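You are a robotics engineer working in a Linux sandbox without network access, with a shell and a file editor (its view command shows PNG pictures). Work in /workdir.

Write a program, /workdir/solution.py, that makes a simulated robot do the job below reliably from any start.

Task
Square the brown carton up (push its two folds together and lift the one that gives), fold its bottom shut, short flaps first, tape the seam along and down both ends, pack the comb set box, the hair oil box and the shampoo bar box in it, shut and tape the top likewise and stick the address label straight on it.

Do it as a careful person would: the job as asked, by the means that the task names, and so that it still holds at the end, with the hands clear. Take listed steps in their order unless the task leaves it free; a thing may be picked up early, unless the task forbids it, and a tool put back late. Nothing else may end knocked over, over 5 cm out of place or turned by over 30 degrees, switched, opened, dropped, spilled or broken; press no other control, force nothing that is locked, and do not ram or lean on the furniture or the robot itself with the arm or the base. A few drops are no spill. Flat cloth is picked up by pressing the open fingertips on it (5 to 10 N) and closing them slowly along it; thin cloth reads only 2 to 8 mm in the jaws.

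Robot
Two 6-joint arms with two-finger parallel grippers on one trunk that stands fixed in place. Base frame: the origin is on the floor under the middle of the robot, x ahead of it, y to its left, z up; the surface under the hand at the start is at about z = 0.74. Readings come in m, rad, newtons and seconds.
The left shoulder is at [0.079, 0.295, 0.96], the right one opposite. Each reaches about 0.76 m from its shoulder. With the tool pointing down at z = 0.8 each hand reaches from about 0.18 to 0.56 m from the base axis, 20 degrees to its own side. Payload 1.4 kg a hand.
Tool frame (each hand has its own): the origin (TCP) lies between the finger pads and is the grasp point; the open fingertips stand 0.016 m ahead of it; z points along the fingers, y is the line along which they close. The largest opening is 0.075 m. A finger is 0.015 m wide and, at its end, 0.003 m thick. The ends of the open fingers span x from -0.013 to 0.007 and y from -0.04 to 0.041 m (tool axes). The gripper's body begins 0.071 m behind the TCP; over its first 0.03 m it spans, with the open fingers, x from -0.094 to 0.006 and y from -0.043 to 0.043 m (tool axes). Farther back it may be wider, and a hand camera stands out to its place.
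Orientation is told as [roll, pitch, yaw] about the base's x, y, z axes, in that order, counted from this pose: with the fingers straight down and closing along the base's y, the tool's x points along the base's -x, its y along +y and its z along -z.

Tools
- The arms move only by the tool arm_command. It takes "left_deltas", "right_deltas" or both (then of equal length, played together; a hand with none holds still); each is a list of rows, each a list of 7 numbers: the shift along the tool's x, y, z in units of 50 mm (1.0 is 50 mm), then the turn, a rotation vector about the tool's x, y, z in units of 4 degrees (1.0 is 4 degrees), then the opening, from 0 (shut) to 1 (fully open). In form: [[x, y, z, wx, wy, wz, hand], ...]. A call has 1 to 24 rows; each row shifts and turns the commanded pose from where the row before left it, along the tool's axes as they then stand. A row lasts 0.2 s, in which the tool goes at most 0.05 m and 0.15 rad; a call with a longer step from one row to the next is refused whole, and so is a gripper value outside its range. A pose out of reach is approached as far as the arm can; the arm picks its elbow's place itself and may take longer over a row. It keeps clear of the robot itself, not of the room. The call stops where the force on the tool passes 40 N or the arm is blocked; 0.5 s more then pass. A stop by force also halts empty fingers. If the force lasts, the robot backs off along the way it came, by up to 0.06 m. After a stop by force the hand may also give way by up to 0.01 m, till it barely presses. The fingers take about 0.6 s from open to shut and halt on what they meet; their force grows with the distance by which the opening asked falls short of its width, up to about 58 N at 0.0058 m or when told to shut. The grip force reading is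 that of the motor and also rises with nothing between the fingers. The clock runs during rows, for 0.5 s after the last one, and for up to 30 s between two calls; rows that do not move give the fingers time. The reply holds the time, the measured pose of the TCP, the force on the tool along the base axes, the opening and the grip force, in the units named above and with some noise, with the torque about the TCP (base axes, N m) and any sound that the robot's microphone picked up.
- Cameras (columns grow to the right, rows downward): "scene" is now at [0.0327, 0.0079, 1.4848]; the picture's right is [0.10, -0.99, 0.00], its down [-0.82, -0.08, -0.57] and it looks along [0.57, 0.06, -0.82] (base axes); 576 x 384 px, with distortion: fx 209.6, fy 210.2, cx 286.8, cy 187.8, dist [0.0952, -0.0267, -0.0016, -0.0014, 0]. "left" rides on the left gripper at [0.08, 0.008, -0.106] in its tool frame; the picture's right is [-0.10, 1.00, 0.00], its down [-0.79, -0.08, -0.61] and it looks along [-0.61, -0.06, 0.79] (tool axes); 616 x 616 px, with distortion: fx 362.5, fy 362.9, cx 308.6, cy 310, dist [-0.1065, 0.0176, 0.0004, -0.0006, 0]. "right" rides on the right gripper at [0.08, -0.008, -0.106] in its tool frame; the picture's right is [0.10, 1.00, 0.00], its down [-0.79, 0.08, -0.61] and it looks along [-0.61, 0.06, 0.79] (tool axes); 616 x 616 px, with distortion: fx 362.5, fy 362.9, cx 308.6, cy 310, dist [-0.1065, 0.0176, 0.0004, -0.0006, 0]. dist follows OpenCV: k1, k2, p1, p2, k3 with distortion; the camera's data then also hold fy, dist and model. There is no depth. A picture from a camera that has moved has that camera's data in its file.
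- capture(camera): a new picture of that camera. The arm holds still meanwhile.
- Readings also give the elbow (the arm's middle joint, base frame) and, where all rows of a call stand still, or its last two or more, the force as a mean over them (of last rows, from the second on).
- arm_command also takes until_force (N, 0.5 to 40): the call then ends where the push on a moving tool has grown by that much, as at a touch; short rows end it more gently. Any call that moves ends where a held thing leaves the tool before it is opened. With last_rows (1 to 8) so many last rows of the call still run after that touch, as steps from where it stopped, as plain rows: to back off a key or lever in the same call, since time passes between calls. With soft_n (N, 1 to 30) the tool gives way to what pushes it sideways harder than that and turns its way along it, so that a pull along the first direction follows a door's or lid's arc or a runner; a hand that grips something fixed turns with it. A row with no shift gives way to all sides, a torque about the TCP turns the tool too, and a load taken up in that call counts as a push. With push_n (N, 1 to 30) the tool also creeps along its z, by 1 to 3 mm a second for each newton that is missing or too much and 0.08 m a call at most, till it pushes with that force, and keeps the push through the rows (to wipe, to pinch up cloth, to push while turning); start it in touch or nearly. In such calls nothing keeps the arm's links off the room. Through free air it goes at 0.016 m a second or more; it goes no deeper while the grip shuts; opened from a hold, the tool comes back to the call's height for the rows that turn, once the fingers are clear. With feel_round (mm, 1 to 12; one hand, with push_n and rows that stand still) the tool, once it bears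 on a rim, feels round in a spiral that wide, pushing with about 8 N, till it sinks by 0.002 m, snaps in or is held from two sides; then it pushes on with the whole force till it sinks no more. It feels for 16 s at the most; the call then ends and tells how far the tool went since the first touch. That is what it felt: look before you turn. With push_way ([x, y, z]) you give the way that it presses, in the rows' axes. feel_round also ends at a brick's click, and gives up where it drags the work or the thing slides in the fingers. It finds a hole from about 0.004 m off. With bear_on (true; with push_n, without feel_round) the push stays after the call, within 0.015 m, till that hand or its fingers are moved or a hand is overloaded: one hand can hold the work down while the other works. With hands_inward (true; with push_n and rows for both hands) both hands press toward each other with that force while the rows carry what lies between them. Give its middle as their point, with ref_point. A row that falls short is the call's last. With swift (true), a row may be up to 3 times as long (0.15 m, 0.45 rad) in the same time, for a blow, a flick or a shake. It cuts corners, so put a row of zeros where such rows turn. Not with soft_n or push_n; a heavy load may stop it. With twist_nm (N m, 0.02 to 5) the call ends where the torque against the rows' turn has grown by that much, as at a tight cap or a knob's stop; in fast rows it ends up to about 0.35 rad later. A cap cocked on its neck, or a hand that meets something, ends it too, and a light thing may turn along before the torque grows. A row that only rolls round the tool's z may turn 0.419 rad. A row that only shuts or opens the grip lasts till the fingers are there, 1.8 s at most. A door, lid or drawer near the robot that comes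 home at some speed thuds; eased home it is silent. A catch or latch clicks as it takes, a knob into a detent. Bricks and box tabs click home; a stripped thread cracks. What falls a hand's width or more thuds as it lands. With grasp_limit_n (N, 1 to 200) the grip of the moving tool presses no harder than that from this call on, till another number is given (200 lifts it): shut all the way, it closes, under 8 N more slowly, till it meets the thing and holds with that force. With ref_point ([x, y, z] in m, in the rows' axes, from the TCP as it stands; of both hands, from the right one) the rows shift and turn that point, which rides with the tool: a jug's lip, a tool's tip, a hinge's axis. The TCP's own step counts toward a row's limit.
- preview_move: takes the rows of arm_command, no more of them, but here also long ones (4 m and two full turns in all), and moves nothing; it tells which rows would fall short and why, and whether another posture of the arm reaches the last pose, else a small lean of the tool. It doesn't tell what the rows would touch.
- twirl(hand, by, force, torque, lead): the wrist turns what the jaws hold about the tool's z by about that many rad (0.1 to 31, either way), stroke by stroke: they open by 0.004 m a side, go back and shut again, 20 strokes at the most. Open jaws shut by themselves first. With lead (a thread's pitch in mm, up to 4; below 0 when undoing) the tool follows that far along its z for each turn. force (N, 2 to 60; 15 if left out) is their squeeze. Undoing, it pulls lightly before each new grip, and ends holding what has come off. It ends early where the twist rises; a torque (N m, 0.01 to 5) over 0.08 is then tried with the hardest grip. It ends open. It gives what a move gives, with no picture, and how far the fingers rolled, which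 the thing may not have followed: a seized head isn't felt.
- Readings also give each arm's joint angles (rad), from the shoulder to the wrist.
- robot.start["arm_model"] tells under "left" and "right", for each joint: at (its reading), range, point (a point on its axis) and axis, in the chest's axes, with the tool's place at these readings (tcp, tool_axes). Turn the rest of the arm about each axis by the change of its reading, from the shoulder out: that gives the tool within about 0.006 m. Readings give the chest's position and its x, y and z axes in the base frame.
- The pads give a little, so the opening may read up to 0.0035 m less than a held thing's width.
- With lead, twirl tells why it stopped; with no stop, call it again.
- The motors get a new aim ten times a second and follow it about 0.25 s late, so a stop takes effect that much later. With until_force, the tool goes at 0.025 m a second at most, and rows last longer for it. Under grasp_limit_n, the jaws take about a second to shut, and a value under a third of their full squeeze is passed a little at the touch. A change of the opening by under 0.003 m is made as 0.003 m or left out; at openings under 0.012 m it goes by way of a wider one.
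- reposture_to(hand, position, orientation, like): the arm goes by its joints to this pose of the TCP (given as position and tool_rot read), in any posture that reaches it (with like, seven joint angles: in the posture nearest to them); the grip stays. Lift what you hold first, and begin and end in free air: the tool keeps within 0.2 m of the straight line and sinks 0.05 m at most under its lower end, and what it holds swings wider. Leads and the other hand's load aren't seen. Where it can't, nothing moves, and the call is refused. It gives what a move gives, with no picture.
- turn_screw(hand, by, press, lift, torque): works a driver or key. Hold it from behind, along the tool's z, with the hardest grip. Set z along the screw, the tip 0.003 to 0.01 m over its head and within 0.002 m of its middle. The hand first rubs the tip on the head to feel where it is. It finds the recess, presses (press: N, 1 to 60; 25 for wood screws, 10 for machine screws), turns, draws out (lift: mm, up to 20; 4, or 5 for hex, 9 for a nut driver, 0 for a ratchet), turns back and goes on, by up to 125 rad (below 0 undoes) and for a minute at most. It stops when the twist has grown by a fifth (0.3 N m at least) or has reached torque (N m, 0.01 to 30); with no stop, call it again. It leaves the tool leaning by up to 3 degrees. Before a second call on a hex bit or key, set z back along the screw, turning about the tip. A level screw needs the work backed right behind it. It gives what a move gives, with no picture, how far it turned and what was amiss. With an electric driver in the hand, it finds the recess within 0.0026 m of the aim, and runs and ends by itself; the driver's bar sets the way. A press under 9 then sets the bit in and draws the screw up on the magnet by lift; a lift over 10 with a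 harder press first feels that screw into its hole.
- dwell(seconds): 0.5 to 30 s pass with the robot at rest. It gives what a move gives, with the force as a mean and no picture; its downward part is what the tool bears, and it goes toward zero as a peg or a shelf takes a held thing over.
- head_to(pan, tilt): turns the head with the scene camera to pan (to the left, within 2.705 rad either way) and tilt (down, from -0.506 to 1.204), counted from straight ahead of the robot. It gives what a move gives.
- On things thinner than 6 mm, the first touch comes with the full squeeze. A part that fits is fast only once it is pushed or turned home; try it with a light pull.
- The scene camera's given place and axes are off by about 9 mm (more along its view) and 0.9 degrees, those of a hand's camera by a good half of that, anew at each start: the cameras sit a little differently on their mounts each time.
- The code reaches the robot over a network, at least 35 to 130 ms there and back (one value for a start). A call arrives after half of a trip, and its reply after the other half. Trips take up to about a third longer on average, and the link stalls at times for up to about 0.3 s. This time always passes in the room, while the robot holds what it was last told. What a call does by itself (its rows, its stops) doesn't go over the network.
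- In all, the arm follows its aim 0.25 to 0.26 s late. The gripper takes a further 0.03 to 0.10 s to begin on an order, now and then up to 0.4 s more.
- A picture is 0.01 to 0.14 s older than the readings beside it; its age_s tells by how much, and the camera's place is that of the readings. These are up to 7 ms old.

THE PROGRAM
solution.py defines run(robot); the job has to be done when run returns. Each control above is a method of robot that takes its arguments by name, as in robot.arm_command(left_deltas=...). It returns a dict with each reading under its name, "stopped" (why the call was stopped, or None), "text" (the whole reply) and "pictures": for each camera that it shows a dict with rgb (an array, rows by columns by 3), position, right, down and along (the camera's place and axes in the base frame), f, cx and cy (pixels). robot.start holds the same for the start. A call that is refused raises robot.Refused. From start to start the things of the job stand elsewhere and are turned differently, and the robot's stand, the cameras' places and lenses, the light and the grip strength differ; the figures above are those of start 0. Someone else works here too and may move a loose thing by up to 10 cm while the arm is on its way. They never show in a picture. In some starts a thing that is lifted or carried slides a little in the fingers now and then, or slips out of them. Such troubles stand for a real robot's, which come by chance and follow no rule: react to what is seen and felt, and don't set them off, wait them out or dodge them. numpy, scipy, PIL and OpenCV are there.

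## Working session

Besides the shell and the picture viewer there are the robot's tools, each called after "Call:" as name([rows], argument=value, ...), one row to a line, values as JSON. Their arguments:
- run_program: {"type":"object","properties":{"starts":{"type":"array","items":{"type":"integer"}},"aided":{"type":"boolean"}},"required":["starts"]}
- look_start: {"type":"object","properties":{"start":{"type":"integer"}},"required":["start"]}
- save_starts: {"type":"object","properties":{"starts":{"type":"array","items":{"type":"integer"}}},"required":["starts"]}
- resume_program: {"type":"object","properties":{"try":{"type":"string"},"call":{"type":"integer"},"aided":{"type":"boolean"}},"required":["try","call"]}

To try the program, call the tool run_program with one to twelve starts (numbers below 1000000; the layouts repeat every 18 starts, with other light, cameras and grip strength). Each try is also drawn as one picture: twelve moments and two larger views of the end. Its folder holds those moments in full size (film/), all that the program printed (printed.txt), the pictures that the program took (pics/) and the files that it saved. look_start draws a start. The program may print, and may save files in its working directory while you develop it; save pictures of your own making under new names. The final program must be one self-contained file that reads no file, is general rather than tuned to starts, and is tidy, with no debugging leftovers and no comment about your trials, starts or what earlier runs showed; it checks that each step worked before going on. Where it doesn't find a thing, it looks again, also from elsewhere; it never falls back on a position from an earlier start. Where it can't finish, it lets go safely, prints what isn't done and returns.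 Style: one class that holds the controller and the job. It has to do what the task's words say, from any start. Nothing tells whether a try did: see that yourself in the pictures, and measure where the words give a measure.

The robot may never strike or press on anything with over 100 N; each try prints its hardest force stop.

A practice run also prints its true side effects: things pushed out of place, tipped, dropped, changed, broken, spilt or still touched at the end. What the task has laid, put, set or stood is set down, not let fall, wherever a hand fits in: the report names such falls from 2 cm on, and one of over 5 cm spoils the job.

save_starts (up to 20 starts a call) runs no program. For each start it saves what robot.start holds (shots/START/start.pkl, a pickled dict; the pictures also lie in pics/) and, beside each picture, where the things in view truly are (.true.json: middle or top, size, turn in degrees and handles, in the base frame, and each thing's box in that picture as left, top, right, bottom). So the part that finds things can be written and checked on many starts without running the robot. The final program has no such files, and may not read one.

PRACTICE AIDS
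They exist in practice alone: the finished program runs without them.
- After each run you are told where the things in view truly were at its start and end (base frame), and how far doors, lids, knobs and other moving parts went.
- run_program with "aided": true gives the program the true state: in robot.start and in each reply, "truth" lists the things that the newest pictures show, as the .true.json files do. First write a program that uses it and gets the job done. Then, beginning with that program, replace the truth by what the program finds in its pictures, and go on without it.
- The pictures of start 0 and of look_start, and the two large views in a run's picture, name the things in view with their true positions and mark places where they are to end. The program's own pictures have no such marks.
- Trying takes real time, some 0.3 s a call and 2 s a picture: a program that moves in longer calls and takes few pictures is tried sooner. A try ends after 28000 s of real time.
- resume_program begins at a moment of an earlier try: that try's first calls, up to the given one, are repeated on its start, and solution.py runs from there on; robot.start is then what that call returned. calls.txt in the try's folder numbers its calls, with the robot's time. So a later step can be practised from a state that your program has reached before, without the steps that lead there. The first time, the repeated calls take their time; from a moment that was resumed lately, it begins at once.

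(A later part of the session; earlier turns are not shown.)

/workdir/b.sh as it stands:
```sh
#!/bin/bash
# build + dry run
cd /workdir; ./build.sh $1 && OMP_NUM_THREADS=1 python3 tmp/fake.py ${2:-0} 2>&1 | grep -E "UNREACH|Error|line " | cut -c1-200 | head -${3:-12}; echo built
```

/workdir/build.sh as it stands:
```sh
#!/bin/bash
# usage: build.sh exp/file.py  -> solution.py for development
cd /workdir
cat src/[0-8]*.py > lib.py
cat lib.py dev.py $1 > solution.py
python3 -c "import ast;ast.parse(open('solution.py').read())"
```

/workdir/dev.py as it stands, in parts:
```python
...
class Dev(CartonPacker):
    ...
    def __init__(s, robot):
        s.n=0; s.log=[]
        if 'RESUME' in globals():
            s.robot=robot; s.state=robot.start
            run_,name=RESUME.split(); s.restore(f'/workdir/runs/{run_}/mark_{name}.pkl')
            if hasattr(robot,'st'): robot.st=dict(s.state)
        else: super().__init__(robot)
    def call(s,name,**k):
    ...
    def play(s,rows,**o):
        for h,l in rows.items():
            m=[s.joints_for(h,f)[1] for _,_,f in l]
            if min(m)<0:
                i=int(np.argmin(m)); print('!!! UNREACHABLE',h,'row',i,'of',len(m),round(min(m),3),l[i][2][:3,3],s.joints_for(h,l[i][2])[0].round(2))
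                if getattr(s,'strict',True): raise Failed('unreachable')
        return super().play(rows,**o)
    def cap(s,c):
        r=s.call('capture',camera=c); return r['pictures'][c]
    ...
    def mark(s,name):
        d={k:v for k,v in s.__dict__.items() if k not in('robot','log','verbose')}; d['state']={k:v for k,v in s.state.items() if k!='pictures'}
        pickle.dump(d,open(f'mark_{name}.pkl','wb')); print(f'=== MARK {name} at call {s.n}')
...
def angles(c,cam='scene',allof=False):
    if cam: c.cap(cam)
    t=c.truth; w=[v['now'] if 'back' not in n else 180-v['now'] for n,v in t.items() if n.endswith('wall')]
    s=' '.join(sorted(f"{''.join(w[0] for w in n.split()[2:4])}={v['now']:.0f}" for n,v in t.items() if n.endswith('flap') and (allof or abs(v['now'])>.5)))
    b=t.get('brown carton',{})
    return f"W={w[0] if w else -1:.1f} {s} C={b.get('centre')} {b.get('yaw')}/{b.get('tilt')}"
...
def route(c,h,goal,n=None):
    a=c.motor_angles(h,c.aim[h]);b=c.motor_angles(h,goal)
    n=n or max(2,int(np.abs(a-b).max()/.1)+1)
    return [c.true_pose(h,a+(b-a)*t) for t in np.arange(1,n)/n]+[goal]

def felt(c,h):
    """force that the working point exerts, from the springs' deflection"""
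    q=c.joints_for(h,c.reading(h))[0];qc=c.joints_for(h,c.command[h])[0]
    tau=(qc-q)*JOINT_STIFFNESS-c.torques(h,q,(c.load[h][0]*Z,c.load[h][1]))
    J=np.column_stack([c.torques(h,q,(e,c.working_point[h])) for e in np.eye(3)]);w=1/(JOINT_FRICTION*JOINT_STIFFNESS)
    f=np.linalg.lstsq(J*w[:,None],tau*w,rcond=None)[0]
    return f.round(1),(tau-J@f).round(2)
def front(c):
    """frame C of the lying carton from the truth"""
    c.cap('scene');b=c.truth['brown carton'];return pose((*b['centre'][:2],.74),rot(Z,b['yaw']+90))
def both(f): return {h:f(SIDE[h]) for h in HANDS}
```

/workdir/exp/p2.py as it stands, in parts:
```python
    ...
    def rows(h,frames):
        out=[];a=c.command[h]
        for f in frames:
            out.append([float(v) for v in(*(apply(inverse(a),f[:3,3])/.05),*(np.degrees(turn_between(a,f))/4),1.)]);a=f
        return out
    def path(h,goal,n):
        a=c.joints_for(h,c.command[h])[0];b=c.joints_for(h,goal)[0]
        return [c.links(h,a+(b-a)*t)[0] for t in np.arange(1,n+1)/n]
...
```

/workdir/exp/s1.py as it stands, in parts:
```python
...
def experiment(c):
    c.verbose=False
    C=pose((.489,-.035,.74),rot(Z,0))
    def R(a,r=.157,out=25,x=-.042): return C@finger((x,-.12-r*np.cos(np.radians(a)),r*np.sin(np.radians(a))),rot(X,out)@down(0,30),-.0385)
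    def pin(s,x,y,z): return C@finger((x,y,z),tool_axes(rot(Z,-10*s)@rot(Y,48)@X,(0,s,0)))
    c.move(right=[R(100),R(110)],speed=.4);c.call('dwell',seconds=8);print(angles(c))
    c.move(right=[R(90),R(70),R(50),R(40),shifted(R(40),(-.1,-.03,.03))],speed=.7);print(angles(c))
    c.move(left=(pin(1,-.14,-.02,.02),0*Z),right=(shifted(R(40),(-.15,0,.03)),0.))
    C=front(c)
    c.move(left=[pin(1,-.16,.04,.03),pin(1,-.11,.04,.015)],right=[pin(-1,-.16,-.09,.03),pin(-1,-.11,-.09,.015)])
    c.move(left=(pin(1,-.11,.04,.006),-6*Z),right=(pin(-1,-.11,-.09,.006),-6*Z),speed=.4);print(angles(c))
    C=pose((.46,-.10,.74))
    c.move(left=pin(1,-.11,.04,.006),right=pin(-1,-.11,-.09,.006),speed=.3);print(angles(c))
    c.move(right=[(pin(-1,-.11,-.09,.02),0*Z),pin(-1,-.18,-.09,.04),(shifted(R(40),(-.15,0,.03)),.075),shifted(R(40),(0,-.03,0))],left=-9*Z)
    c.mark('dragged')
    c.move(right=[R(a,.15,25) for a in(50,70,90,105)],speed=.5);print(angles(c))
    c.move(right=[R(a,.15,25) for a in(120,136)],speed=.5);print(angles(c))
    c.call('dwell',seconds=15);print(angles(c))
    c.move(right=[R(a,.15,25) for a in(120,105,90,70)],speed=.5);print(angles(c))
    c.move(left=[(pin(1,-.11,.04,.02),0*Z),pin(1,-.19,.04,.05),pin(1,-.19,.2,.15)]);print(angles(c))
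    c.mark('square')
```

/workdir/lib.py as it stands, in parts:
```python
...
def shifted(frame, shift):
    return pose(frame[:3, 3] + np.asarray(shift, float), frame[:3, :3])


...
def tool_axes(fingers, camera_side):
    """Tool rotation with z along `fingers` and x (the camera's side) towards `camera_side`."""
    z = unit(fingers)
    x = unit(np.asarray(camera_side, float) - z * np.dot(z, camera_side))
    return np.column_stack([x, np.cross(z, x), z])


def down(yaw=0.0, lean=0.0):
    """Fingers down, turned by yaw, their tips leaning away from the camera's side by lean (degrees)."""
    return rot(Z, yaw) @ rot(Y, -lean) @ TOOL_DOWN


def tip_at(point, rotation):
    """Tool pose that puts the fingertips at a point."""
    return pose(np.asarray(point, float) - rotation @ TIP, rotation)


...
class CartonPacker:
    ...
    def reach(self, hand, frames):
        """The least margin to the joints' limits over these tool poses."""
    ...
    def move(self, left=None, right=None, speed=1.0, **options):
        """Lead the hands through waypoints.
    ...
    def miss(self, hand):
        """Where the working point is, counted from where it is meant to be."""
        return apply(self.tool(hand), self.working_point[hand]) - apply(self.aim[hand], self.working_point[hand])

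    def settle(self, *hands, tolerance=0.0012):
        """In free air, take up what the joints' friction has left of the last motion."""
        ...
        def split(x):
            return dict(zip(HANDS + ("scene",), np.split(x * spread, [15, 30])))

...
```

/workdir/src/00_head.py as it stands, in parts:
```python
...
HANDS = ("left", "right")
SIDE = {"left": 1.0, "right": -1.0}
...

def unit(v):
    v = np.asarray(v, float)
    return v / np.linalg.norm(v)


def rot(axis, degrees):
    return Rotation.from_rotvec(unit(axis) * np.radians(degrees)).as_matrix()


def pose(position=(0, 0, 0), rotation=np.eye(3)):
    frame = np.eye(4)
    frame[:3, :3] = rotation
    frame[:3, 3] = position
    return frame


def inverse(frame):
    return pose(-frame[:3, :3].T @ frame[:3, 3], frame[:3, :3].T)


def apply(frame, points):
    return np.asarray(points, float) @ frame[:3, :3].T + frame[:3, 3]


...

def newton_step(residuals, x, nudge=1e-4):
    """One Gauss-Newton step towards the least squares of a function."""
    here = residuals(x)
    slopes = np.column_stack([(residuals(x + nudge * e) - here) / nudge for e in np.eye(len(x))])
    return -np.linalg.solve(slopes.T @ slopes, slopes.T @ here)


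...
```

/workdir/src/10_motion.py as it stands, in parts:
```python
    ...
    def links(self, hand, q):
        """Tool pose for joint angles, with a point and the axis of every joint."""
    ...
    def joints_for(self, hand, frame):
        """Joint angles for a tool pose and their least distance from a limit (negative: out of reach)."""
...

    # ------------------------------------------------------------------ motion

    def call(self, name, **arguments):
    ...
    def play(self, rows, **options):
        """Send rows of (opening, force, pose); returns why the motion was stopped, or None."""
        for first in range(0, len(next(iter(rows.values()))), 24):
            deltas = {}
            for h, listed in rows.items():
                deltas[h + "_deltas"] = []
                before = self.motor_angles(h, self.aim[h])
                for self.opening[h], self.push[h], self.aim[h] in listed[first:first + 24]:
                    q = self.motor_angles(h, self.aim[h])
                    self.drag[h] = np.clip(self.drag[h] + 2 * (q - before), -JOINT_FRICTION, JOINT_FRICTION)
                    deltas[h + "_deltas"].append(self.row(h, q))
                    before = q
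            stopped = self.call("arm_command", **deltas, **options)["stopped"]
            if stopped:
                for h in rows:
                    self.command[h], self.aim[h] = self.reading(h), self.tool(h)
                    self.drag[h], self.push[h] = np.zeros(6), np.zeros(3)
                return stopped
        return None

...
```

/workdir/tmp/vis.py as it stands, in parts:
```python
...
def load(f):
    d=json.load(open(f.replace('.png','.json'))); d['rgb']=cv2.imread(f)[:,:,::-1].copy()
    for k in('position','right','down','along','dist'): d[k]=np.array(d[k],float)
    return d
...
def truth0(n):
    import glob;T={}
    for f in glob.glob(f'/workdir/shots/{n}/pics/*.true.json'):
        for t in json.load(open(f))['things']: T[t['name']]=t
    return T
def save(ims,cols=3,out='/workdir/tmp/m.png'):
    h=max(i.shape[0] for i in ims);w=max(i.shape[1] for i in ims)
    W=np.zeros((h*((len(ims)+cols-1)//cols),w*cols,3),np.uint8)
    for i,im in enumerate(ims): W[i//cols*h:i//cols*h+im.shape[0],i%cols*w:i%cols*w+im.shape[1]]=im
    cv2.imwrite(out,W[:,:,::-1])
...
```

```bash
cd /workdir/tmp; cat > col3.py <<'E'
exec(open('col0.py').read())
def frames(S,side):
    F,P,A=S;a5=A[:,4]*side;up=(P[:,3]-P[:,4])/.074;z=F[:,:3,2]
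    L4=np.stack([a5,np.cross(up,a5)*side,up],-1);L5=np.stack([a5,np.cross(-z,a5)*side,-z],-1)
    f=P[:,3]-P[:,2];f/=np.linalg.norm(f,axis=1)[:,None];L3=np.stack([f,A[:,2]*side,np.cross(f,A[:,2])],-1)
    f=P[:,2]-P[:,1];f/=np.linalg.norm(f,axis=1)[:,None];L2=np.stack([f,A[:,2]*side,np.cross(f,A[:,2])],-1)
    return np.stack([F[:,:3,:3],L5,L4,L3,L2],1),np.stack([F[:,:3,3],P[:,4],P[:,4],P[:,3],P[:,2]],1)
T=np.array([[0,1,-.003,.038,.005,.012],[0,1,-.015,.045,-.035,.018],[0,1,-.08,.04,-.075,.025],[0,1,-.015,.045,-.075,.025],[0,0,-.044,0,-.115,.04],[0,0,.085,0,-.115,.025],[0,0,.03,0,-.125,.015],
 [1,0,0,0,0,.035],[2,0,.06,0,.0,.035],[2,0,-.03,0,0,.03],[2,0,.04,0,.05,.035],[3,0,0,0,0,.04],[3,0,-.06,0,.01,.03],[3,0,-.12,0,.025,.03],[3,0,-.18,0,.04,.035],[4,0,0,0,0,.05],[4,0,-.09,0,0,.04],[4,0,-.18,0,0,.04]])
K=len(T);link=T[:,0].astype(int);mir=T[:,1]>0
def spheres(S,p):
    H=p[:4*K].reshape(K,4).copy();H[4:7,1]=0;H=np.vstack([H[mir]*(1,-1,1,1),H]);l=np.r_[link[mir],link]
    return np.einsum('nkij,kj->nki',S[0][:,l],H[:,:3])+S[1][:,l],H[:,3]
def body(C,r,p):
    p=p[4*K:];d=np.stack([C[...,0]-p[0],abs(C[...,1])-p[1],C[...,2]-p[2]],-1);d1=np.linalg.norm(np.maximum(d,0),axis=-1)+np.minimum(d.max(-1),0)-r
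    d2=np.hypot(C[...,0]-p[3],C[...,1])-p[4]-r
    d3=np.hypot(np.hypot(C[...,0]-.06,C[...,1]+.3),np.maximum(C[...,2]-p[5],0))-p[6]-r
    return np.minimum(np.minimum(d1,d2),np.where(np.arange(C.shape[1])<15,d3,1))[:,:19].min(1)
B,Fr=frames(B,-1),frames(Fr,-1);AA=[frames(AA[0],1),frames(AA[1],-1)];AF=[frames(AF[0],1),frames(AF[1],-1)]
def aa(S,p):
    (a,r),(b,_)=spheres(S[0],p),spheres(S[1],p)
    return (np.sqrt((a*a).sum(-1)[:,:,None]+(b*b).sum(-1)[:,None]-2*a@b.transpose(0,2,1))-r[:,None]-r).min((1,2))
p0=np.r_[T[:,2:].ravel(),.155,.42,.85,-.03,.02,.97,.045]
def res(p,parts=False):
    r=[body(*spheres(B,p),p),np.minimum(body(*spheres(Fr,p),p),0),aa(AA,p),np.minimum(aa(AF,p),0)]
    return r if parts else np.concatenate(r+[(p-p0)*.5])
p=least_squares(res,p0,loss='soft_l1',f_scale=.008,max_nfev=40).x
print(np.c_[T[:,:2],p[:4*K].reshape(K,4)].round(3),p[4*K:]);print([np.percentile(x,[1,10,50,90,99]).round(3) for x in res(p,1)])
E
time OMP_NUM_THREADS=1 python3 col3.py
```

```text
Counter({'free': 914, "the arm would meet the robot's body": 343, 'the arm would meet the other arm': 242, 'joint 5 at its end (1 is at the shoulder)': 1}) 294 366 233 548
[[ 0.     1.     0.002  0.041  0.007  0.008]
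 [ 0.     1.    -0.017  0.059 -0.046  0.009]
 [ 0.     1.    -0.096  0.061 -0.054  0.01 ]
 [ 0.     1.     0.004  0.057 -0.065  0.006]
 [ 0.     0.    -0.065  0.    -0.119  0.012]
 [ 0.     0.     0.089 -0.    -0.124  0.013]
 [ 0.     0.     0.039  0.    -0.114  0.005]
 [ 1.     0.     0.003 -0.021  0.018  0.014]
 [ 2.     0.     0.083 -0.008 -0.019  0.019]
 [ 2.     0.    -0.036 -0.007 -0.009  0.001]
 [ 2.     0.     0.064 -0.026  0.045  0.011]
 [ 3.     0.     0.014 -0.039 -0.014  0.011]
 [ 3.     0.    -0.062 -0.028  0.003  0.007]
 [ 3.     0.    -0.116 -0.     0.028  0.009]
 [ 3.     0.    -0.182 -0.005  0.043  0.016]
 [ 4.     0.     0.007  0.001  0.01   0.035]
 [ 4.     0.    -0.093 -0.015  0.005  0.034]
 [ 4.     0.    -0.18  -0.     0.     0.04 ]] [ 0.162   0.4304  0.8646 -0.0447  0.0274  0.9643  0.0614]
[array([-0.013, -0.006, -0.   ,  0.007,  0.019]), array([-0.004,  0.   ,  0.   ,  0.   ,  0.   ]), array([-0.015, -0.005,  0.003,  0.012,  0.023]), array([-0.015, -0.004,  0.   ,  0.   ,  0.   ])]
real	0m17.424s
user	0m16.725s
sys	0m0.136s
```

```bash
cd /workdir; python3 - <<'E'
s=open('src/00_head.py').read()
s=s.replace('''

def unit(v):''','''
# Balls (x, y, z, radius) that fill the arm: a finger, from its pad; the hand, in the tool's frame; the wrist motor.
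FINGER_BALLS = np.array([(-.002, .003, .011, .005), (-.008, .007, -.008, .008), (-.030, .007, -.016, .007),
                         (-.008, .012, -.032, .012), (-.055, .012, -.038, .011), (-.008, .017, -.058, .016),
                         (-.045, .017, -.060, .018), (-.084, .019, -.062, .017)])
HAND_BALLS = np.array([(-.070, 0, -.100, .030), (-.020, 0, -.100, .030), (-.044, 0, -.125, .036),
                       (-.044, 0, -.170, .034), (.035, 0, -.122, .012), (.083, 0, -.118, .021)])
WRIST_BALLS = np.array([(.040, -.005, .030), (.075, -.010, .028), (.050, .045, .032)])
TRUNK = ((-.07, 0, .43), (.46, .86, .866))


def unit(v):''',1)
s=s.replace('''def newton_step''','''def box_distance(points, frame, size):
    """Distance of points from a box around a frame's origin (negative inside)."""
    beyond = np.abs(apply(inverse(frame), points)) - np.asarray(size) / 2
    return np.linalg.norm(np.maximum(beyond, 0), axis=-1) + np.minimum(beyond.max(axis=-1), 0)


def newton_step''',1)
open('src/00_head.py','w').write(s)
s=open('src/10_motion.py').read()
s=s.replace('''    # ------------------------------------------------------------------ motion
''','''    def balls(self, hand, frame, opening):
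        """Centres and radii of balls that fill an arm, from the fingertips to the upper arm."""
        q = self.joints_for(hand, frame)[0]
        _, points, axes = self.links(hand, q)
        finger = FINGER_BALLS + (0, opening / 2, 0, 0)
        on_tool = np.vstack([finger, finger * (1, -1, 1, 1), HAND_BALLS])
        shoulder, elbow, fore, wrist = points[1:5]
        motor = wrist + np.outer(WRIST_BALLS[:, 0], SIDE[hand] * axes[4]) + np.outer(WRIST_BALLS[:, 1], unit(fore - wrist))
        arm = np.vstack([np.linspace(fore, elbow, 6), np.linspace(elbow, shoulder, 6)[1:4]])
        radii = np.r_[on_tool[:, 3], WRIST_BALLS[:, 2], .042, .032, .03, .032, .04, .045, .04, .04, .04]
        return np.vstack([apply(frame, on_tool[:, :3]), motor, arm]), radii

    def body_gap(self, hand, centres, radii):
        """Clearance of an arm's balls from the trunk, the head's column and the arm's own foot."""
        centres, radii = centres[:26], radii[:26]
        column = np.hypot(centres[:, 0] + 0.04, centres[:, 1]) - 0.025
        from_foot = centres - (0.06, 0.3 * SIDE[hand], 0.965)
        foot = np.linalg.norm(np.c_[from_foot[:, :2], np.maximum(from_foot[:, 2], 0)], axis=1) - 0.055
        return np.min(np.minimum.reduce([box_distance(centres, pose(TRUNK[0]), TRUNK[1]), column, foot]) - radii)

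    @staticmethod
    def gap_between(one, other):
        return np.min(np.linalg.norm(one[0][:, None] - other[0], axis=2) - one[1][:, None] - other[1])

    # ------------------------------------------------------------------ motion
''',1)
s=s.replace('''            stopped = self.call("arm_command", **deltas, **options)["stopped"]
            if stopped:
                for h in rows:''','''            reply = self.call("arm_command", **deltas, **options)
            stopped = reply["stopped"] or ("out of reach" if "out of reach" in reply["text"] else None)
            if stopped:
                for h in rows:''',1)
open('src/10_motion.py','w').write(s)
s=open('dev.py').read()
s=s.replace('''        return super().play(rows,**o)
''','''        if type(s.robot).__name__=='Fake':
            worst={}
            for i in range(len(next(iter(rows.values())))):
                B={h:s.balls(h,*((rows[h][i][2],rows[h][i][0]) if h in rows else (s.aim[h],s.opening[h]))) for h in HANDS}
                g={'arms':(s.gap_between(B['left'],B['right'])-.012,0)}
                for h in rows:
                    g[h+' body']=(s.body_gap(h,*B[h])-.012,0)
                    for n,(F,size) in getattr(s,'obstacles',{}).items():
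                        d=box_distance(B[h][0],F,size)-B[h][1]
                        if n=='table': d[[0,8]]=1
                        g[h+' '+n]=(d.min(),int(d.argmin()))
                for k,v in g.items():
                    if v[0]<worst.get(k,(0,))[0]: worst[k]=(round(float(v[0]),3),v[1],i)
            if worst:
                import traceback
                print('!!! TIGHT exp line',[f.lineno-EXP0 for f in traceback.extract_stack() if f.name=='experiment'],worst)
        r=super().play(rows,**o)
        if r: print(f'#{s.n} STOPPED',r[:100],[l[:170] for l in s.state['text'].split('\\n') if 'out of reach' in l])
        return r
''',1)
s=s.replace("            if hasattr(robot,'st'): robot.st=dict(s.state)","            if type(robot).__name__=='Fake': robot.st=dict(s.state)")
s+='''
def obstacles(c,n=0):
    import glob,json
    T={t['name']:t for f in glob.glob(f'/workdir/shots/{n}/pics/*.true.json') for t in json.load(open(f))['things']}
    def fr(k): return pose(T[k]['centre'],rot(Z,T[k]['yaw']))
    c.obstacles={k.split()[0]:(fr(k),T[k]['size']) for k in('comb set box','hair oil box','shampoo bar box','label feeder')}
    G=fr('red tape gun');G[2,3]=.74
    c.obstacles.update(roll=(G@pose((.038,.008,.027)),(.1,.1,.054)),head=(G@pose((.12,-.04,.027)),(.07,.05,.054)),handle=(G@pose((-.09,-.018,.023)),(.125,.021,.046)),table=(pose((0,0,.64)),(4,4,.2)),wall=(pose((0,.57,1)),(4,.2,2)))
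    b=T['brown carton'];c.obstacles['leaflet']=(pose((*b['centre'][:2],.74),rot(Z,b['yaw']+90))@pose((.35,-.19,.12)),(.12,.4,.24))
import inspect
EXP0=inspect.currentframe().f_lineno
'''
open('dev.py','w').write(s)
E
sed -i 's/UNREACH|Error/!!!|Error/' b.sh; python3 - <<'E'
import sys;sys.path.insert(0,'/workdir/tmp')
from vis import *
for k,v in truth0(0).items():
    if 'carton' not in k: print(v)
E
sed -i 's/c.verbose=False/c.verbose=False;obstacles(c)/' exp/s1.py; ./b.sh exp/s1.py
```

```text
{'name': 'comb set box', 'centre': [0.358, 0.193, 0.753], 'size': [0.15, 0.048, 0.026], 'yaw': -91.0, 'tilt': 0, 'foot_top_z': [0.74, 0.766], 'box': [194, 162, 361, 239]}
{'name': 'hair oil box', 'centre': [0.429, 0.188, 0.76], 'size': [0.125, 0.042, 0.04], 'yaw': -95.0, 'tilt': 0, 'foot_top_z': [0.74, 0.78], 'box': [223, 239, 350, 299]}
{'name': 'shampoo bar box', 'centre': [0.516, 0.18, 0.756], 'size': [0.078, 0.054, 0.032], 'yaw': -90.0, 'tilt': 0, 'foot_top_z': [0.74, 0.772], 'box': [259, 301, 332, 358]}
{'name': 'address label', 'centre': [0.606, 0.202, 0.815], 'size': [0.076, 0.114, 0.0], 'yaw': -81.0, 'tilt': 0, 'foot_top_z': [0.814, 0.816], 'box': [280, 377, 368, 445]}
{'name': 'label feeder', 'centre': [0.632, 0.206, 0.777], 'size': [0.12, 0.118, 0.075], 'yaw': -81.0, 'tilt': 0, 'foot_top_z': [0.74, 0.815], 'box': [275, 348, 387, 455]}
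  File "/workdir/tmp/fake.py", line 20, in <module>
  File "/workdir/solution.py", line 502, in run
  File "/workdir/solution.py", line 550, in experiment
  File "/workdir/solution.py", line 543, in obstacles
  File "/workdir/solution.py", line 541, in fr
KeyError: 'red tape gun'
built
```

```bash
cd /workdir; sed -i "s/    def fr(k): return pose(T\[k\]/    T.setdefault('red tape gun',dict(centre=[.483,-.404,.77],yaw=2))\n    def fr(k): return pose(T[k]/" dev.py; ./b.sh exp/s1.py
```

```text
!!! TIGHT exp line [11] {'arms': (-0.063, 0, 15)}
!!! TIGHT exp line [12] {'arms': (-0.055, 0, 3)}
!!! TIGHT exp line [14] {'arms': (-0.066, 0, 6)}
!!! TIGHT exp line [15] {'arms': (-0.066, 0, 0), 'right body': (-0.013, 0, 4)}
!!! TIGHT exp line [18] {'arms': (-0.019, 0, 4)}
!!! TIGHT exp line [20] {'arms': (-0.019, 0, 0)}
!!! TIGHT exp line [21] {'left body': (-0.01, 0, 4)}
built
```

```bash
cd /workdir; cat > exp/s1.py <<'E'
RESUME='018_start0 sq'
def experiment(c):
    c.verbose=False;obstacles(c)
    C=pose((.489,-.035,.74),rot(Z,0))
    def R(a,r=.157,out=25,x=-.042): return C@finger((x,-.12-r*np.cos(np.radians(a)),r*np.sin(np.radians(a))),rot(X,out)@down(0,30),-.0385)
    def P(a,r=.145,off=.005): return C@tip_at(np.array([-.01,-.12,0])+rot(X,-a)@(0,-r,-off),rot(X,55)@down(0,20))
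    def pin(x,y,z): return C@finger((x,y,z),tool_axes(rot(Z,-25)@rot(Y,48)@X,(0,1,0)))
    c.move(right=[R(100),R(110)],speed=.4);c.call('dwell',seconds=8)
    c.move(right=[R(90),R(70),R(50),R(40),shifted(R(40),(0,-.05,.05))],speed=.7)
    c.move(left=[(shifted(c.aim['left'],(-.01,0,.015)),0*Z),pin(-.16,.02,.03)],right=(shifted(P(45),(0,-.13,.06)),0.))
    C=front(c)
    c.move(left=[pin(-.11,.03,.015)])
    c.move(left=(pin(-.11,.03,.006),-7*Z),speed=.4);print(angles(c))
    C=pose((.46,-.10,.74))
    c.move(left=pin(-.11,.03,.006),speed=.3);print(angles(c),felt(c,'left')[0],c.miss('left'))
    C=front(c)
    c.mark('dragged')
    c.move(right=[shifted(P(45),(0,-.05,0))],left=-9*Z)
    c.move(right=[P(a) for a in(45,60,75,90,105)],speed=.5);print(angles(c))
    c.move(right=[P(a) for a in(120,136)],speed=.5);print(angles(c))
    c.call('dwell',seconds=15);print(angles(c))
    c.move(right=[P(a) for a in(120,105,90,70)],speed=.5);print(angles(c))
    c.move(left=[(shifted(c.aim['left'],(-.01,0,.015)),0*Z),pin(-.17,.04,.05),pin(-.17,.2,.2)]);print(angles(c))
    c.mark('square')
E
./b.sh exp/s1.py
```

```text
built
```

Call:
resume_program(try="018_start0", call=39, aided=true)

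```text
start 0: the program ran to its end; ended at 76 s after 22 calls; force stops 0; side effects: none; picture: runs/031_start0/film.png
truly, at the start (base frame, m): brown carton middle [0.486, -0.035, 0.742], turned -89.0 degrees; comb set box middle [0.358, 0.193, 0.753], turned -91.0 degrees; brown carton inside top [0.441, -0.036, 0.828], turned -89.0 degrees; hair oil box middle [0.429, 0.188, 0.76], turned -95.0 degrees; shampoo bar box middle [0.516, 0.18, 0.756], turned -90.0 degrees; address label middle [0.606, 0.202, 0.815], turned -81.0 degrees; brown carton left bottom flap middle [0.395, -0.002, 0.749], turned to 0.0 degrees (shut 90.0, open 0.0); brown carton front bottom flap middle [0.392, -0.037, 0.742], turned to 0.0 degrees (shut 90.0, open 0.0); brown carton back bottom flap middle [0.396, -0.207, 0.752], turned to 0.0 degrees (shut 90.0, open 0.0); brown carton left wall middle [0.485, 0.0, 0.749], turned to 2.0 degrees (shut 90.0, open 0.0); brown carton back wall middle [0.489, -0.205, 0.752], turned to 178.0 degrees (shut 90.0, open 0.0); label feeder middle [0.632, 0.206, 0.777], turned -81.0 degrees; brown carton left top flap middle [0.575, 0.002, 0.749], turned to 0.0 degrees (shut 90.0, open 0.0); brown carton front top flap middle [0.58, -0.033, 0.742], turned to 0.0 degrees (shut 90.0, open 0.0); brown carton back top flap middle [0.583, -0.203, 0.752], turned to 0.0 degrees (shut 90.0, open 0.0)
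truly, at the end (base frame, m): brown carton middle [0.474, -0.056, 0.742], turned -86.0 degrees; brown carton inside top [0.429, -0.059, 0.829], turned -86.0 degrees; hair oil box middle [0.429, 0.188, 0.76], turned -95.0 degrees; shampoo bar box middle [0.516, 0.18, 0.756], turned -90.0 degrees; address label middle [0.606, 0.202, 0.815], turned -81.0 degrees; brown carton right wall middle [0.482, -0.174, 0.829], turned to 92.3 degrees (shut 90.0, open 0.0); brown carton right bottom flap middle [0.393, -0.18, 0.829], turned to 0.0 degrees (shut 90.0, open 0.0); brown carton right top flap middle [0.572, -0.168, 0.828], turned to -0.0 degrees (shut 90.0, open 0.0); brown carton left bottom flap middle [0.375, 0.063, 0.829], turned to 0.0 degrees (shut 90.0, open 0.0); brown carton back wall middle [0.473, -0.049, 0.915], turned to 87.7 degrees (shut 90.0, open 0.0); brown carton back bottom flap middle [0.38, -0.056, 0.915], turned to 0.0 degrees (shut 90.0, open 0.0); red tape gun middle [0.495, -0.41, 0.769], turned -3.0 degrees; brown carton back top flap middle [0.567, -0.042, 0.916], turned to -1.2 degrees (shut 90.0, open 0.0); brown carton left wall middle [0.465, 0.069, 0.829], turned to 92.3 degrees (shut 90.0, open 0.0); brown carton front bottom flap middle [0.38, -0.063, 0.742], turned to -0.0 degrees (shut 90.0, open 0.0); brown carton front top flap middle [0.567, -0.049, 0.742], turned to 0.0 degrees (shut 90.0, open 0.0)
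truly, parts that move: brown carton left bottom flap turns from 90 (shut) to 0 (open) degrees: 0 at the start, 0 to 0 on the way, 0 at the end; brown carton front bottom flap turns from 90 (shut) to 0 (open) degrees: 0 at the start, 0 to 0.1 on the way, -0 at the end; brown carton back bottom flap turns from 90 (shut) to 0 (open) degrees: 0 at the start, 0 to 0 on the way, 0 at the end; brown carton left wall turns from 90 (shut) to 0 (open) degrees: 2 at the start, 2 to 135 on the way, 92.3 at the end; brown carton back wall turns from 90 (shut) to 0 (open) degrees: 178 at the start, 45 to 178 on the way, 87.7 at the end; brown carton left top flap turns from 90 (shut) to 0 (open) degrees: 0 at the start, 0 to 0 on the way, 0 at the end; brown carton front top flap turns from 90 (shut) to 0 (open) degrees: 0 at the start, 0 to 0 on the way, 0 at the end; brown carton back top flap turns from 90 (shut) to 0 (open) degrees: 0 at the start, -2.9 to 0 on the way, -1.2 at the end
W=47.2  C=[0.489, -0.031, 0.742] -90.0/0
W=46.3  C=[0.481, -0.051, 0.742] -87.0/0 [-2.4 -4.1 -8.1] [0.0109 0.0352 0.0001]
=== MARK dragged at call 50
W=105.8  C=[0.48, -0.052, 0.742] -87.0/0
W=135.0 bt=-3 C=[0.48, -0.052, 0.742] -87.0/0
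W=135.0 bt=-3 C=[0.48, -0.052, 0.742] -87.0/0
W=93.7  C=[0.48, -0.052, 0.742] -87.0/0
W=92.3 bt=-1 C=[0.474, -0.056, 0.742] -86.0/0
=== MARK square at call 61
```

```bash
cd /workdir
cat > exp/s2.py <<'E'
RESUME='031_start0 square'
def experiment(c):
    c.verbose=False;obstacles(c)
    M=pose((.474,-.056,.828),rot(Z,4))
    def grip(M,out=0.,f=0.): return both(lambda s:(M@tip_at((0,s*(.123+out),0),rot(Y,-65)@down(-90*s,60)),-s*f*M[:3,1],.075))
    def seq(L): return {h:[g[h] for g in L] for h in HANDS}
    g=grip(shifted(M,(0,0,.12)),.04)
    c.move(**{h:[(f,.075) for f in route(c,h,g[h][0])] for h in HANDS})
    c.move(**grip(M,.025));c.settle(*HANDS);c.cap('left');c.cap('right')
    c.move(**grip(M),speed=.3);c.move(**grip(M,0,7));print(angles(c),c.miss('left'),c.miss('right'))
    L=[pose((.45,-.07,.92),rot(Z,2))]+[pose((.42,-.08,.92),rot(Y,a)) for a in(30,60,90)]
    c.move(**seq([grip(m,0,7) for m in L[:2]]),speed=.6);print(angles(c),c.miss('left'),c.miss('right'))
    c.move(**seq([grip(m,0,7) for m in L[2:]]),speed=.6);print(angles(c),c.miss('left'),c.miss('right'))
    M=pose((.42,-.08,.876),rot(Y,90))
    c.move(**grip(M,0,7),speed=.4);print(angles(c),c.miss('left'),c.miss('right'))
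    c.move(**seq([grip(M),grip(M,.03)]),speed=.5);print(angles(c))
    c.call('dwell',seconds=3);c.cap('left');c.cap('right');print(angles(c,allof=True))
    c.mark('up')
E
./b.sh exp/s2.py
```

```text
!!! UNREACHABLE right row 15 of 16 -0.181 [ 0.4226 -0.2179  0.9257] [-0.1   0.79  1.21  1.72  0.57 -1.73]
!!! UNREACHABLE right row 0 of 4 -0.144 [ 0.4226 -0.2179  0.9147] [-0.1   0.81  1.23  1.68  0.57 -1.73]
!!! UNREACHABLE right row 4 of 5 -0.148 [ 0.4226 -0.2479  0.8817] [-0.17  0.89  1.23  1.68  0.61 -1.84]
built
```

```bash
cd /workdir; sed -i 's/rot(Y,-65)/rot(Y,-78)/; s/(.42,-.08,/(.40,-.08,/g' exp/s2.py; ./b.sh exp/s2.py
```

```text
!!! UNREACHABLE left row 3 of 4 -0.239 [0.4565 0.106  0.8293] [ 0.29  0.94  2.54 -1.78  0.88 -1.48]
!!! TIGHT exp line [9] {'left hair': (-0.013, 13, 3)}
!!! UNREACHABLE left row 0 of 3 -0.23 [0.4571 0.0977 0.8293] [ 0.32  0.94  2.53 -1.77  0.91 -1.47]
!!! TIGHT exp line [10] {'left hair': (-0.013, 13, 0)}
!!! UNREACHABLE left row 0 of 2 -0.208 [0.4583 0.0811 0.8293] [ 0.37  0.94  2.5  -1.74  0.96 -1.46]
!!! TIGHT exp line [10] {'left hair': (-0.011, 13, 1)}
!!! UNREACHABLE left row 0 of 14 -0.157 [0.4544 0.0784 0.8477] [ 0.38  0.85  2.54 -1.69  0.96 -1.46]
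built
```

```bash
cd /workdir; cat > exp/s2.py <<'E'
RESUME='031_start0 square'
def experiment(c):
    c.verbose=False;obstacles(c)
    M=pose((.474,-.056,.828),rot(Z,4))
    def grip(M,out=0.,f=0.):
        yaw=np.degrees(np.arctan2(-M[0,1],M[1,1]))
        return dict(left=(M@tip_at((0,.123+out,0.0),rot(Y,-62)@down(-90,62)),-f*M[:3,1],.07),right=(tip_at(apply(M,(0,-.123-out,0)),rot(Z,yaw)@rot(X,55)@down(0,20)),f*M[:3,1],0.))
    def seq(L): return {h:[g[h] for g in L] for h in HANDS}
    g=grip(shifted(M,(0,0,.10)),.04)
    c.move(**{h:[(f,g[h][2]) for f in route(c,h,g[h][0])] for h in HANDS})
    c.move(**grip(M,.02));c.settle(*HANDS);c.cap('left');c.cap('right')
    c.move(**grip(M),speed=.3);c.move(**grip(M,0,7));print(angles(c),c.miss('left'),c.miss('right'))
    L=[pose((.46,-.07,.92),rot(Z,8))]+[pose((.46-a/1500,-.09,.92),rot(Z,8+a/6)@rot(Y,a)) for a in(30,60,90)]
    c.move(**seq([grip(m,0,7) for m in L[:2]]),speed=.6);print(angles(c),c.miss('left'),c.miss('right'))
    c.move(**seq([grip(m,0,7) for m in L[2:]]),speed=.6);print(angles(c),c.miss('left'),c.miss('right'))
    M=shifted(L[-1],(0,0,.876-.92))
    print([c.reach(h,[grip(m)[h][0]]) for m in L+[M] for h in HANDS])
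    c.move(**grip(M,0,7),speed=.4);print(angles(c),c.miss('left'),c.miss('right'))
    c.move(**seq([grip(M),grip(M,.03)]),speed=.5);print(angles(c))
    c.call('dwell',seconds=3);c.cap('left');c.cap('right');print(angles(c,allof=True))
    c.mark('up')
E
./b.sh exp/s2.py; python3 tmp/fake.py 0 | grep float
```

```text
built
[np.float64(0.42228699846353157), np.float64(0.5389330017934761), np.float64(0.5673461327239289), np.float64(0.5179444054353289), np.float64(0.6922630654324853), np.float64(0.4106605035069708), np.float64(0.6607839533675648), np.float64(0.2740600764900538), np.float64(0.6471833514927643), np.float64(0.4128862508299074)]
```

Call:
resume_program(try="031_start0", call=61, aided=true)

```text
start 0: the program ran to its end; ended at 101 s after 23 calls; force stops 0; side effects: none; picture: runs/032_start0/film.png
truly, at the start (base frame, m): brown carton middle [0.486, -0.035, 0.742], turned -89.0 degrees; comb set box middle [0.358, 0.193, 0.753], turned -91.0 degrees; brown carton inside top [0.441, -0.036, 0.828], turned -89.0 degrees; hair oil box middle [0.429, 0.188, 0.76], turned -95.0 degrees; shampoo bar box middle [0.516, 0.18, 0.756], turned -90.0 degrees; address label middle [0.606, 0.202, 0.815], turned -81.0 degrees; brown carton left bottom flap middle [0.395, -0.002, 0.749], turned to 0.0 degrees (shut 90.0, open 0.0); brown carton front bottom flap middle [0.392, -0.037, 0.742], turned to 0.0 degrees (shut 90.0, open 0.0); brown carton back bottom flap middle [0.396, -0.207, 0.752], turned to 0.0 degrees (shut 90.0, open 0.0); brown carton left wall middle [0.485, 0.0, 0.749], turned to 2.0 degrees (shut 90.0, open 0.0); brown carton back wall middle [0.489, -0.205, 0.752], turned to 178.0 degrees (shut 90.0,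 open 0.0); label feeder middle [0.632, 0.206, 0.777], turned -81.0 degrees; brown carton left top flap middle [0.575, 0.002, 0.749], turned to 0.0 degrees (shut 90.0, open 0.0); brown carton front top flap middle [0.58, -0.033, 0.742], turned to 0.0 degrees (shut 90.0, open 0.0); brown carton back top flap middle [0.583, -0.203, 0.752], turned to 0.0 degrees (shut 90.0, open 0.0)
truly, at the end (base frame, m): brown carton middle [0.403, -0.002, 0.742], turned -77.0 degrees; comb set box middle [0.357, 0.194, 0.753], turned -91.0 degrees; hair oil box middle [0.427, 0.196, 0.76], turned -95.0 degrees; shampoo bar box middle [0.517, 0.183, 0.756], turned -91.0 degrees; address label middle [0.606, 0.202, 0.815], turned -81.0 degrees; brown carton left bottom flap middle [0.3, 0.045, 0.811], turned to 0.0 degrees (shut 90.0, open 0.0); brown carton left wall middle [0.388, 0.065, 0.811], turned to 51.4 degrees (shut 90.0, open 0.0); brown carton right wall middle [0.442, -0.172, 0.809], turned to 51.4 degrees (shut 90.0, open 0.0); brown carton right bottom flap middle [0.354, -0.192, 0.809], turned to 0.0 degrees (shut 90.0, open 0.0); brown carton back wall middle [0.427, -0.105, 0.878], turned to 128.6 degrees (shut 90.0, open 0.0); brown carton right top flap middle [0.53, -0.152, 0.809], turned to 0.0 degrees (shut 90.0, open 0.0); brown carton left top flap middle [0.475, 0.084, 0.811], turned to 1.5 degrees (shut 90.0, open 0.0); brown carton front bottom flap middle [0.312, -0.023, 0.742], turned to 0.2 degrees (shut 90.0, open 0.0); brown carton back bottom flap middle [0.335, -0.126, 0.878], turned to 0.1 degrees (shut 90.0, open 0.0); brown carton back top flap middle [0.518, -0.084, 0.879], turned to -0.7 degrees (shut 90.0, open 0.0); red tape gun middle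 [0.495, -0.41, 0.769], turned -3.0 degrees
truly, parts that move: brown carton left bottom flap turns from 90 (shut) to 0 (open) degrees: 0 at the start, 0 to 0 on the way, 0 at the end; brown carton front bottom flap turns from 90 (shut) to 0 (open) degrees: 0 at the start, 0 to 0.2 on the way, 0.2 at the end; brown carton back bottom flap turns from 90 (shut) to 0 (open) degrees: 0 at the start, 0 to 0.1 on the way, 0.1 at the end; brown carton left wall turns from 90 (shut) to 0 (open) degrees: 2 at the start, 2 to 135 on the way, 51.4 at the end; brown carton back wall turns from 90 (shut) to 0 (open) degrees: 178 at the start, 45 to 178 on the way, 128.6 at the end; brown carton left top flap turns from 90 (shut) to 0 (open) degrees: 0 at the start, 0 to 1.5 on the way, 1.5 at the end; brown carton front top flap turns from 90 (shut) to 0 (open) degrees: 0 at the start, 0 to 1.2 on the way, 0.9 at the end; brown carton back top flap turns from 90 (shut) to 0 (open) degrees: 0 at the start, -2.9 to 0 on the way, -0.7 at the end
W=90.3 bt=-1 lt=1 C=[0.475, -0.055, 0.742] -86.0/0 [ 0.0008  0.0011 -0.    ] [-0.0005 -0.0005 -0.0031]
W=53.9 bt=-1 ft=1 lt=1 C=[0.433, -0.056, 0.791] -69.0/24 [-0.0046 -0.0219  0.0225] [-0.0106  0.0181  0.0068]
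W=80.5 bt=-1 ft=1 lt=1 C=[0.42, -0.045, 0.742] -76.0/0 [ 0.0139 -0.0123  0.0191] [-0.0131  0.0224  0.0121]
[np.float64(0.42228699846353157), np.float64(0.5389330017934761), np.float64(0.5673461327239289), np.float64(0.5179444054353289), np.float64(0.6922630654324853), np.float64(0.4106605035069708), np.float64(0.6607839533675648), np.float64(0.2740600764900538), np.float64(0.6471833514927643), np.float64(0.4128862508299074)]
W=74.4 bt=-1 ft=1 lt=1 C=[0.42, -0.045, 0.742] -76.0/0 [ 0.0215 -0.0251  0.0541] [-0.0151  0.0272  0.0354]
W=50.7 bt=-1 lt=2 C=[0.403, -0.002, 0.742] -77.0/0
W=51.4 bb=0 bt=-1 fb=0 lb=0 lt=2 rb=0 rt=0 C=[0.403, -0.002, 0.742] -77.0/0
=== MARK up at call 84
```

```bash
cd /workdir; cat > tmp/n.py <<'E'
# montage of the pictures that the last (resumed) run took itself: n.py cols width first_call [skip...]
import sys,glob,os,pickle
from PIL import Image,ImageDraw
d=os.environ.get('RUN') or sorted(glob.glob('/workdir/runs/*'))[-1]
L=pickle.load(open(d+'/log.pkl','rb'));n=sum(l[1]=='capture' for l in L)
fs=sorted(glob.glob(d+'/pics/*.png'))[-n:]
cols,w=int(sys.argv[1]),int(sys.argv[2])
if len(sys.argv)>3: fs=[fs[int(i)] for i in sys.argv[3:]]
W=Image.new('RGB',(w*cols,w*((len(fs)+cols-1)//cols)))
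for i,f in enumerate(fs):
    im=Image.open(f).convert('RGB');im=im.crop((170,60,430,320)) if 'scene' in f else im.rotate(180)
    im=im.resize((w,w),Image.LANCZOS).point(lambda v:min(255,int(v*1.3)));ImageDraw.Draw(im).text((2,2),f.split('/')[-1],fill='yellow');W.paste(im,(i%cols*w,i//cols*w))
W.save('/workdir/tmp/m.png')
E
python3 tmp/n.py 5 380
```

```text
(no output)
```

View /workdir/tmp/m.png

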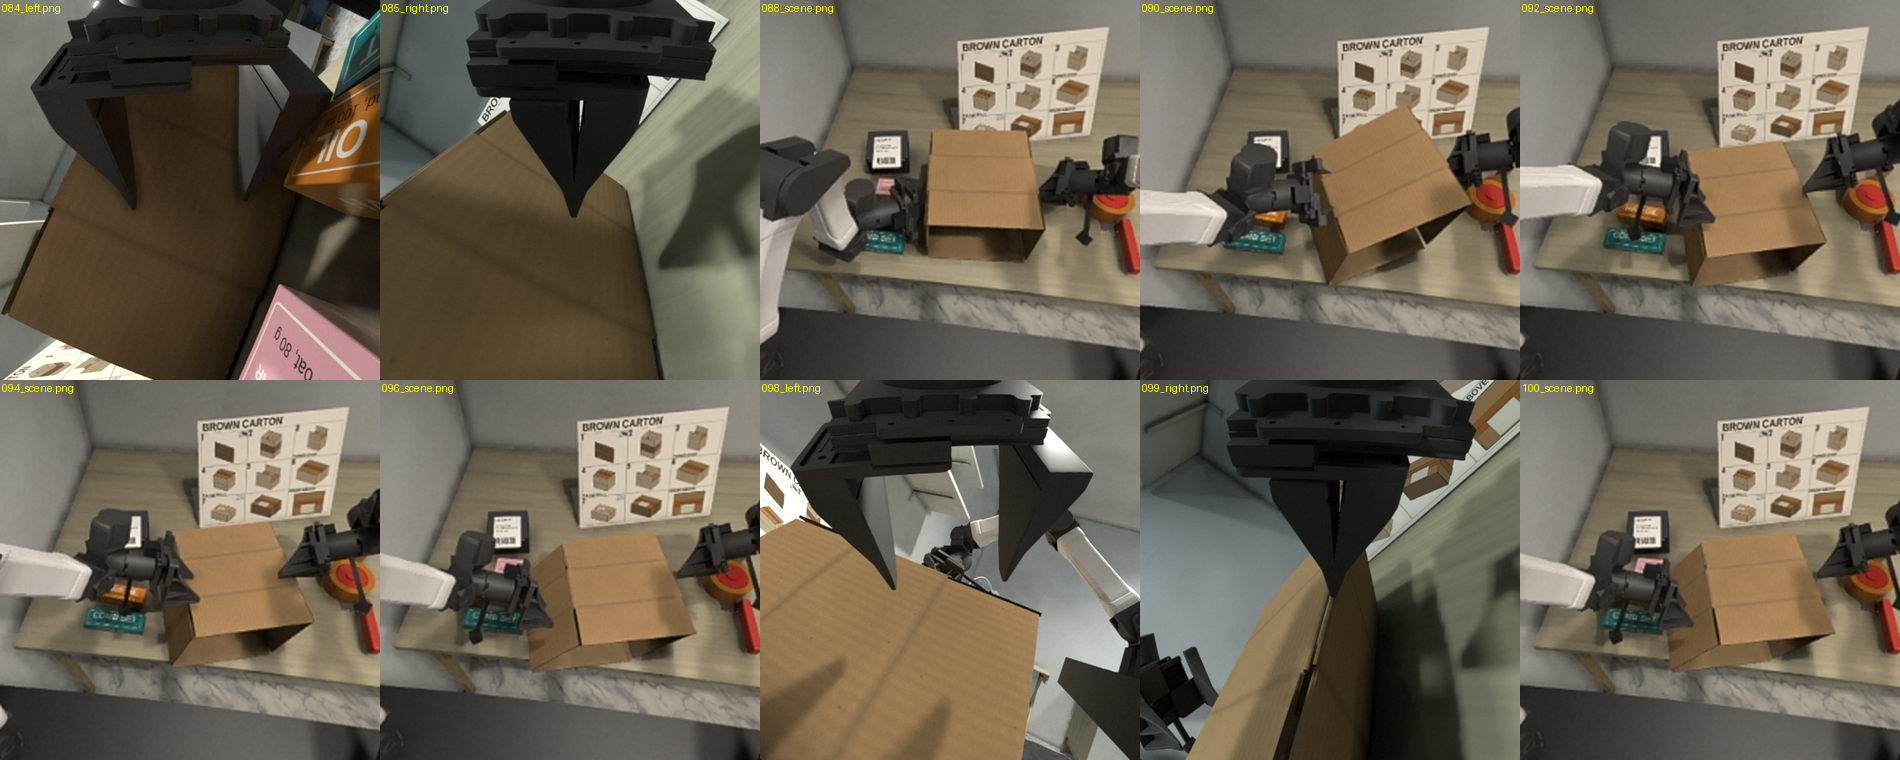

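```bash
cd /workdir; cat runs/032_start0/calls.txt | sed -n '60,72p' | cut -c1-100; cat > exp/s3.py <<'E'
RESUME='031_start0 square'
def experiment(c):
    c.verbose=False;obstacles(c)
    M=pose((.474,-.056,.828),rot(Z,4))
    def grip(M,out=0.,f=0.):
        yaw=np.degrees(np.arctan2(-M[0,1],M[1,1]))
        return dict(left=(M@tip_at((0,.123+out,0.0),rot(Y,-62)@down(-90,62)),-f*M[:3,1],.07),right=(tip_at(apply(M,(0,-.123-out,0)),rot(Z,yaw)@rot(X,55)@down(0,20)),f*M[:3,1],0.))
    def rep(): print(angles(c),*[f"{h[0]} {(c.miss(h)*1e3).round(0)} {felt(c,h)[0]}" for h in HANDS]);c.cap('left')
    g=grip(shifted(M,(0,0,.10)),.04)
    c.move(**{h:[(f,g[h][2]) for f in route(c,h,g[h][0])] for h in HANDS})
    c.move(**grip(M,.02));c.settle(*HANDS)
    c.mark('beside')
    c.move(**grip(M),speed=.3);rep();c.move(**grip(M,0,7));rep()
    for z in(.01,.02,.04,.06):
        c.move(**grip(shifted(M,(0,0,z)),0,7),speed=.3);rep()
E
./b.sh exp/s3.py
```

```text
60 76.4 s arm_command
61 76.5 s capture
62 79.9 s arm_command
63 81.0 s arm_command
64 81.8 s arm_command
65 82.6 s arm_command
66 83.3 s arm_command
67 84.3 s arm_command
68 84.3 s capture
69 84.4 s capture
70 85.4 s arm_command
71 86.3 s arm_command
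72 86.4 s capture
built
```

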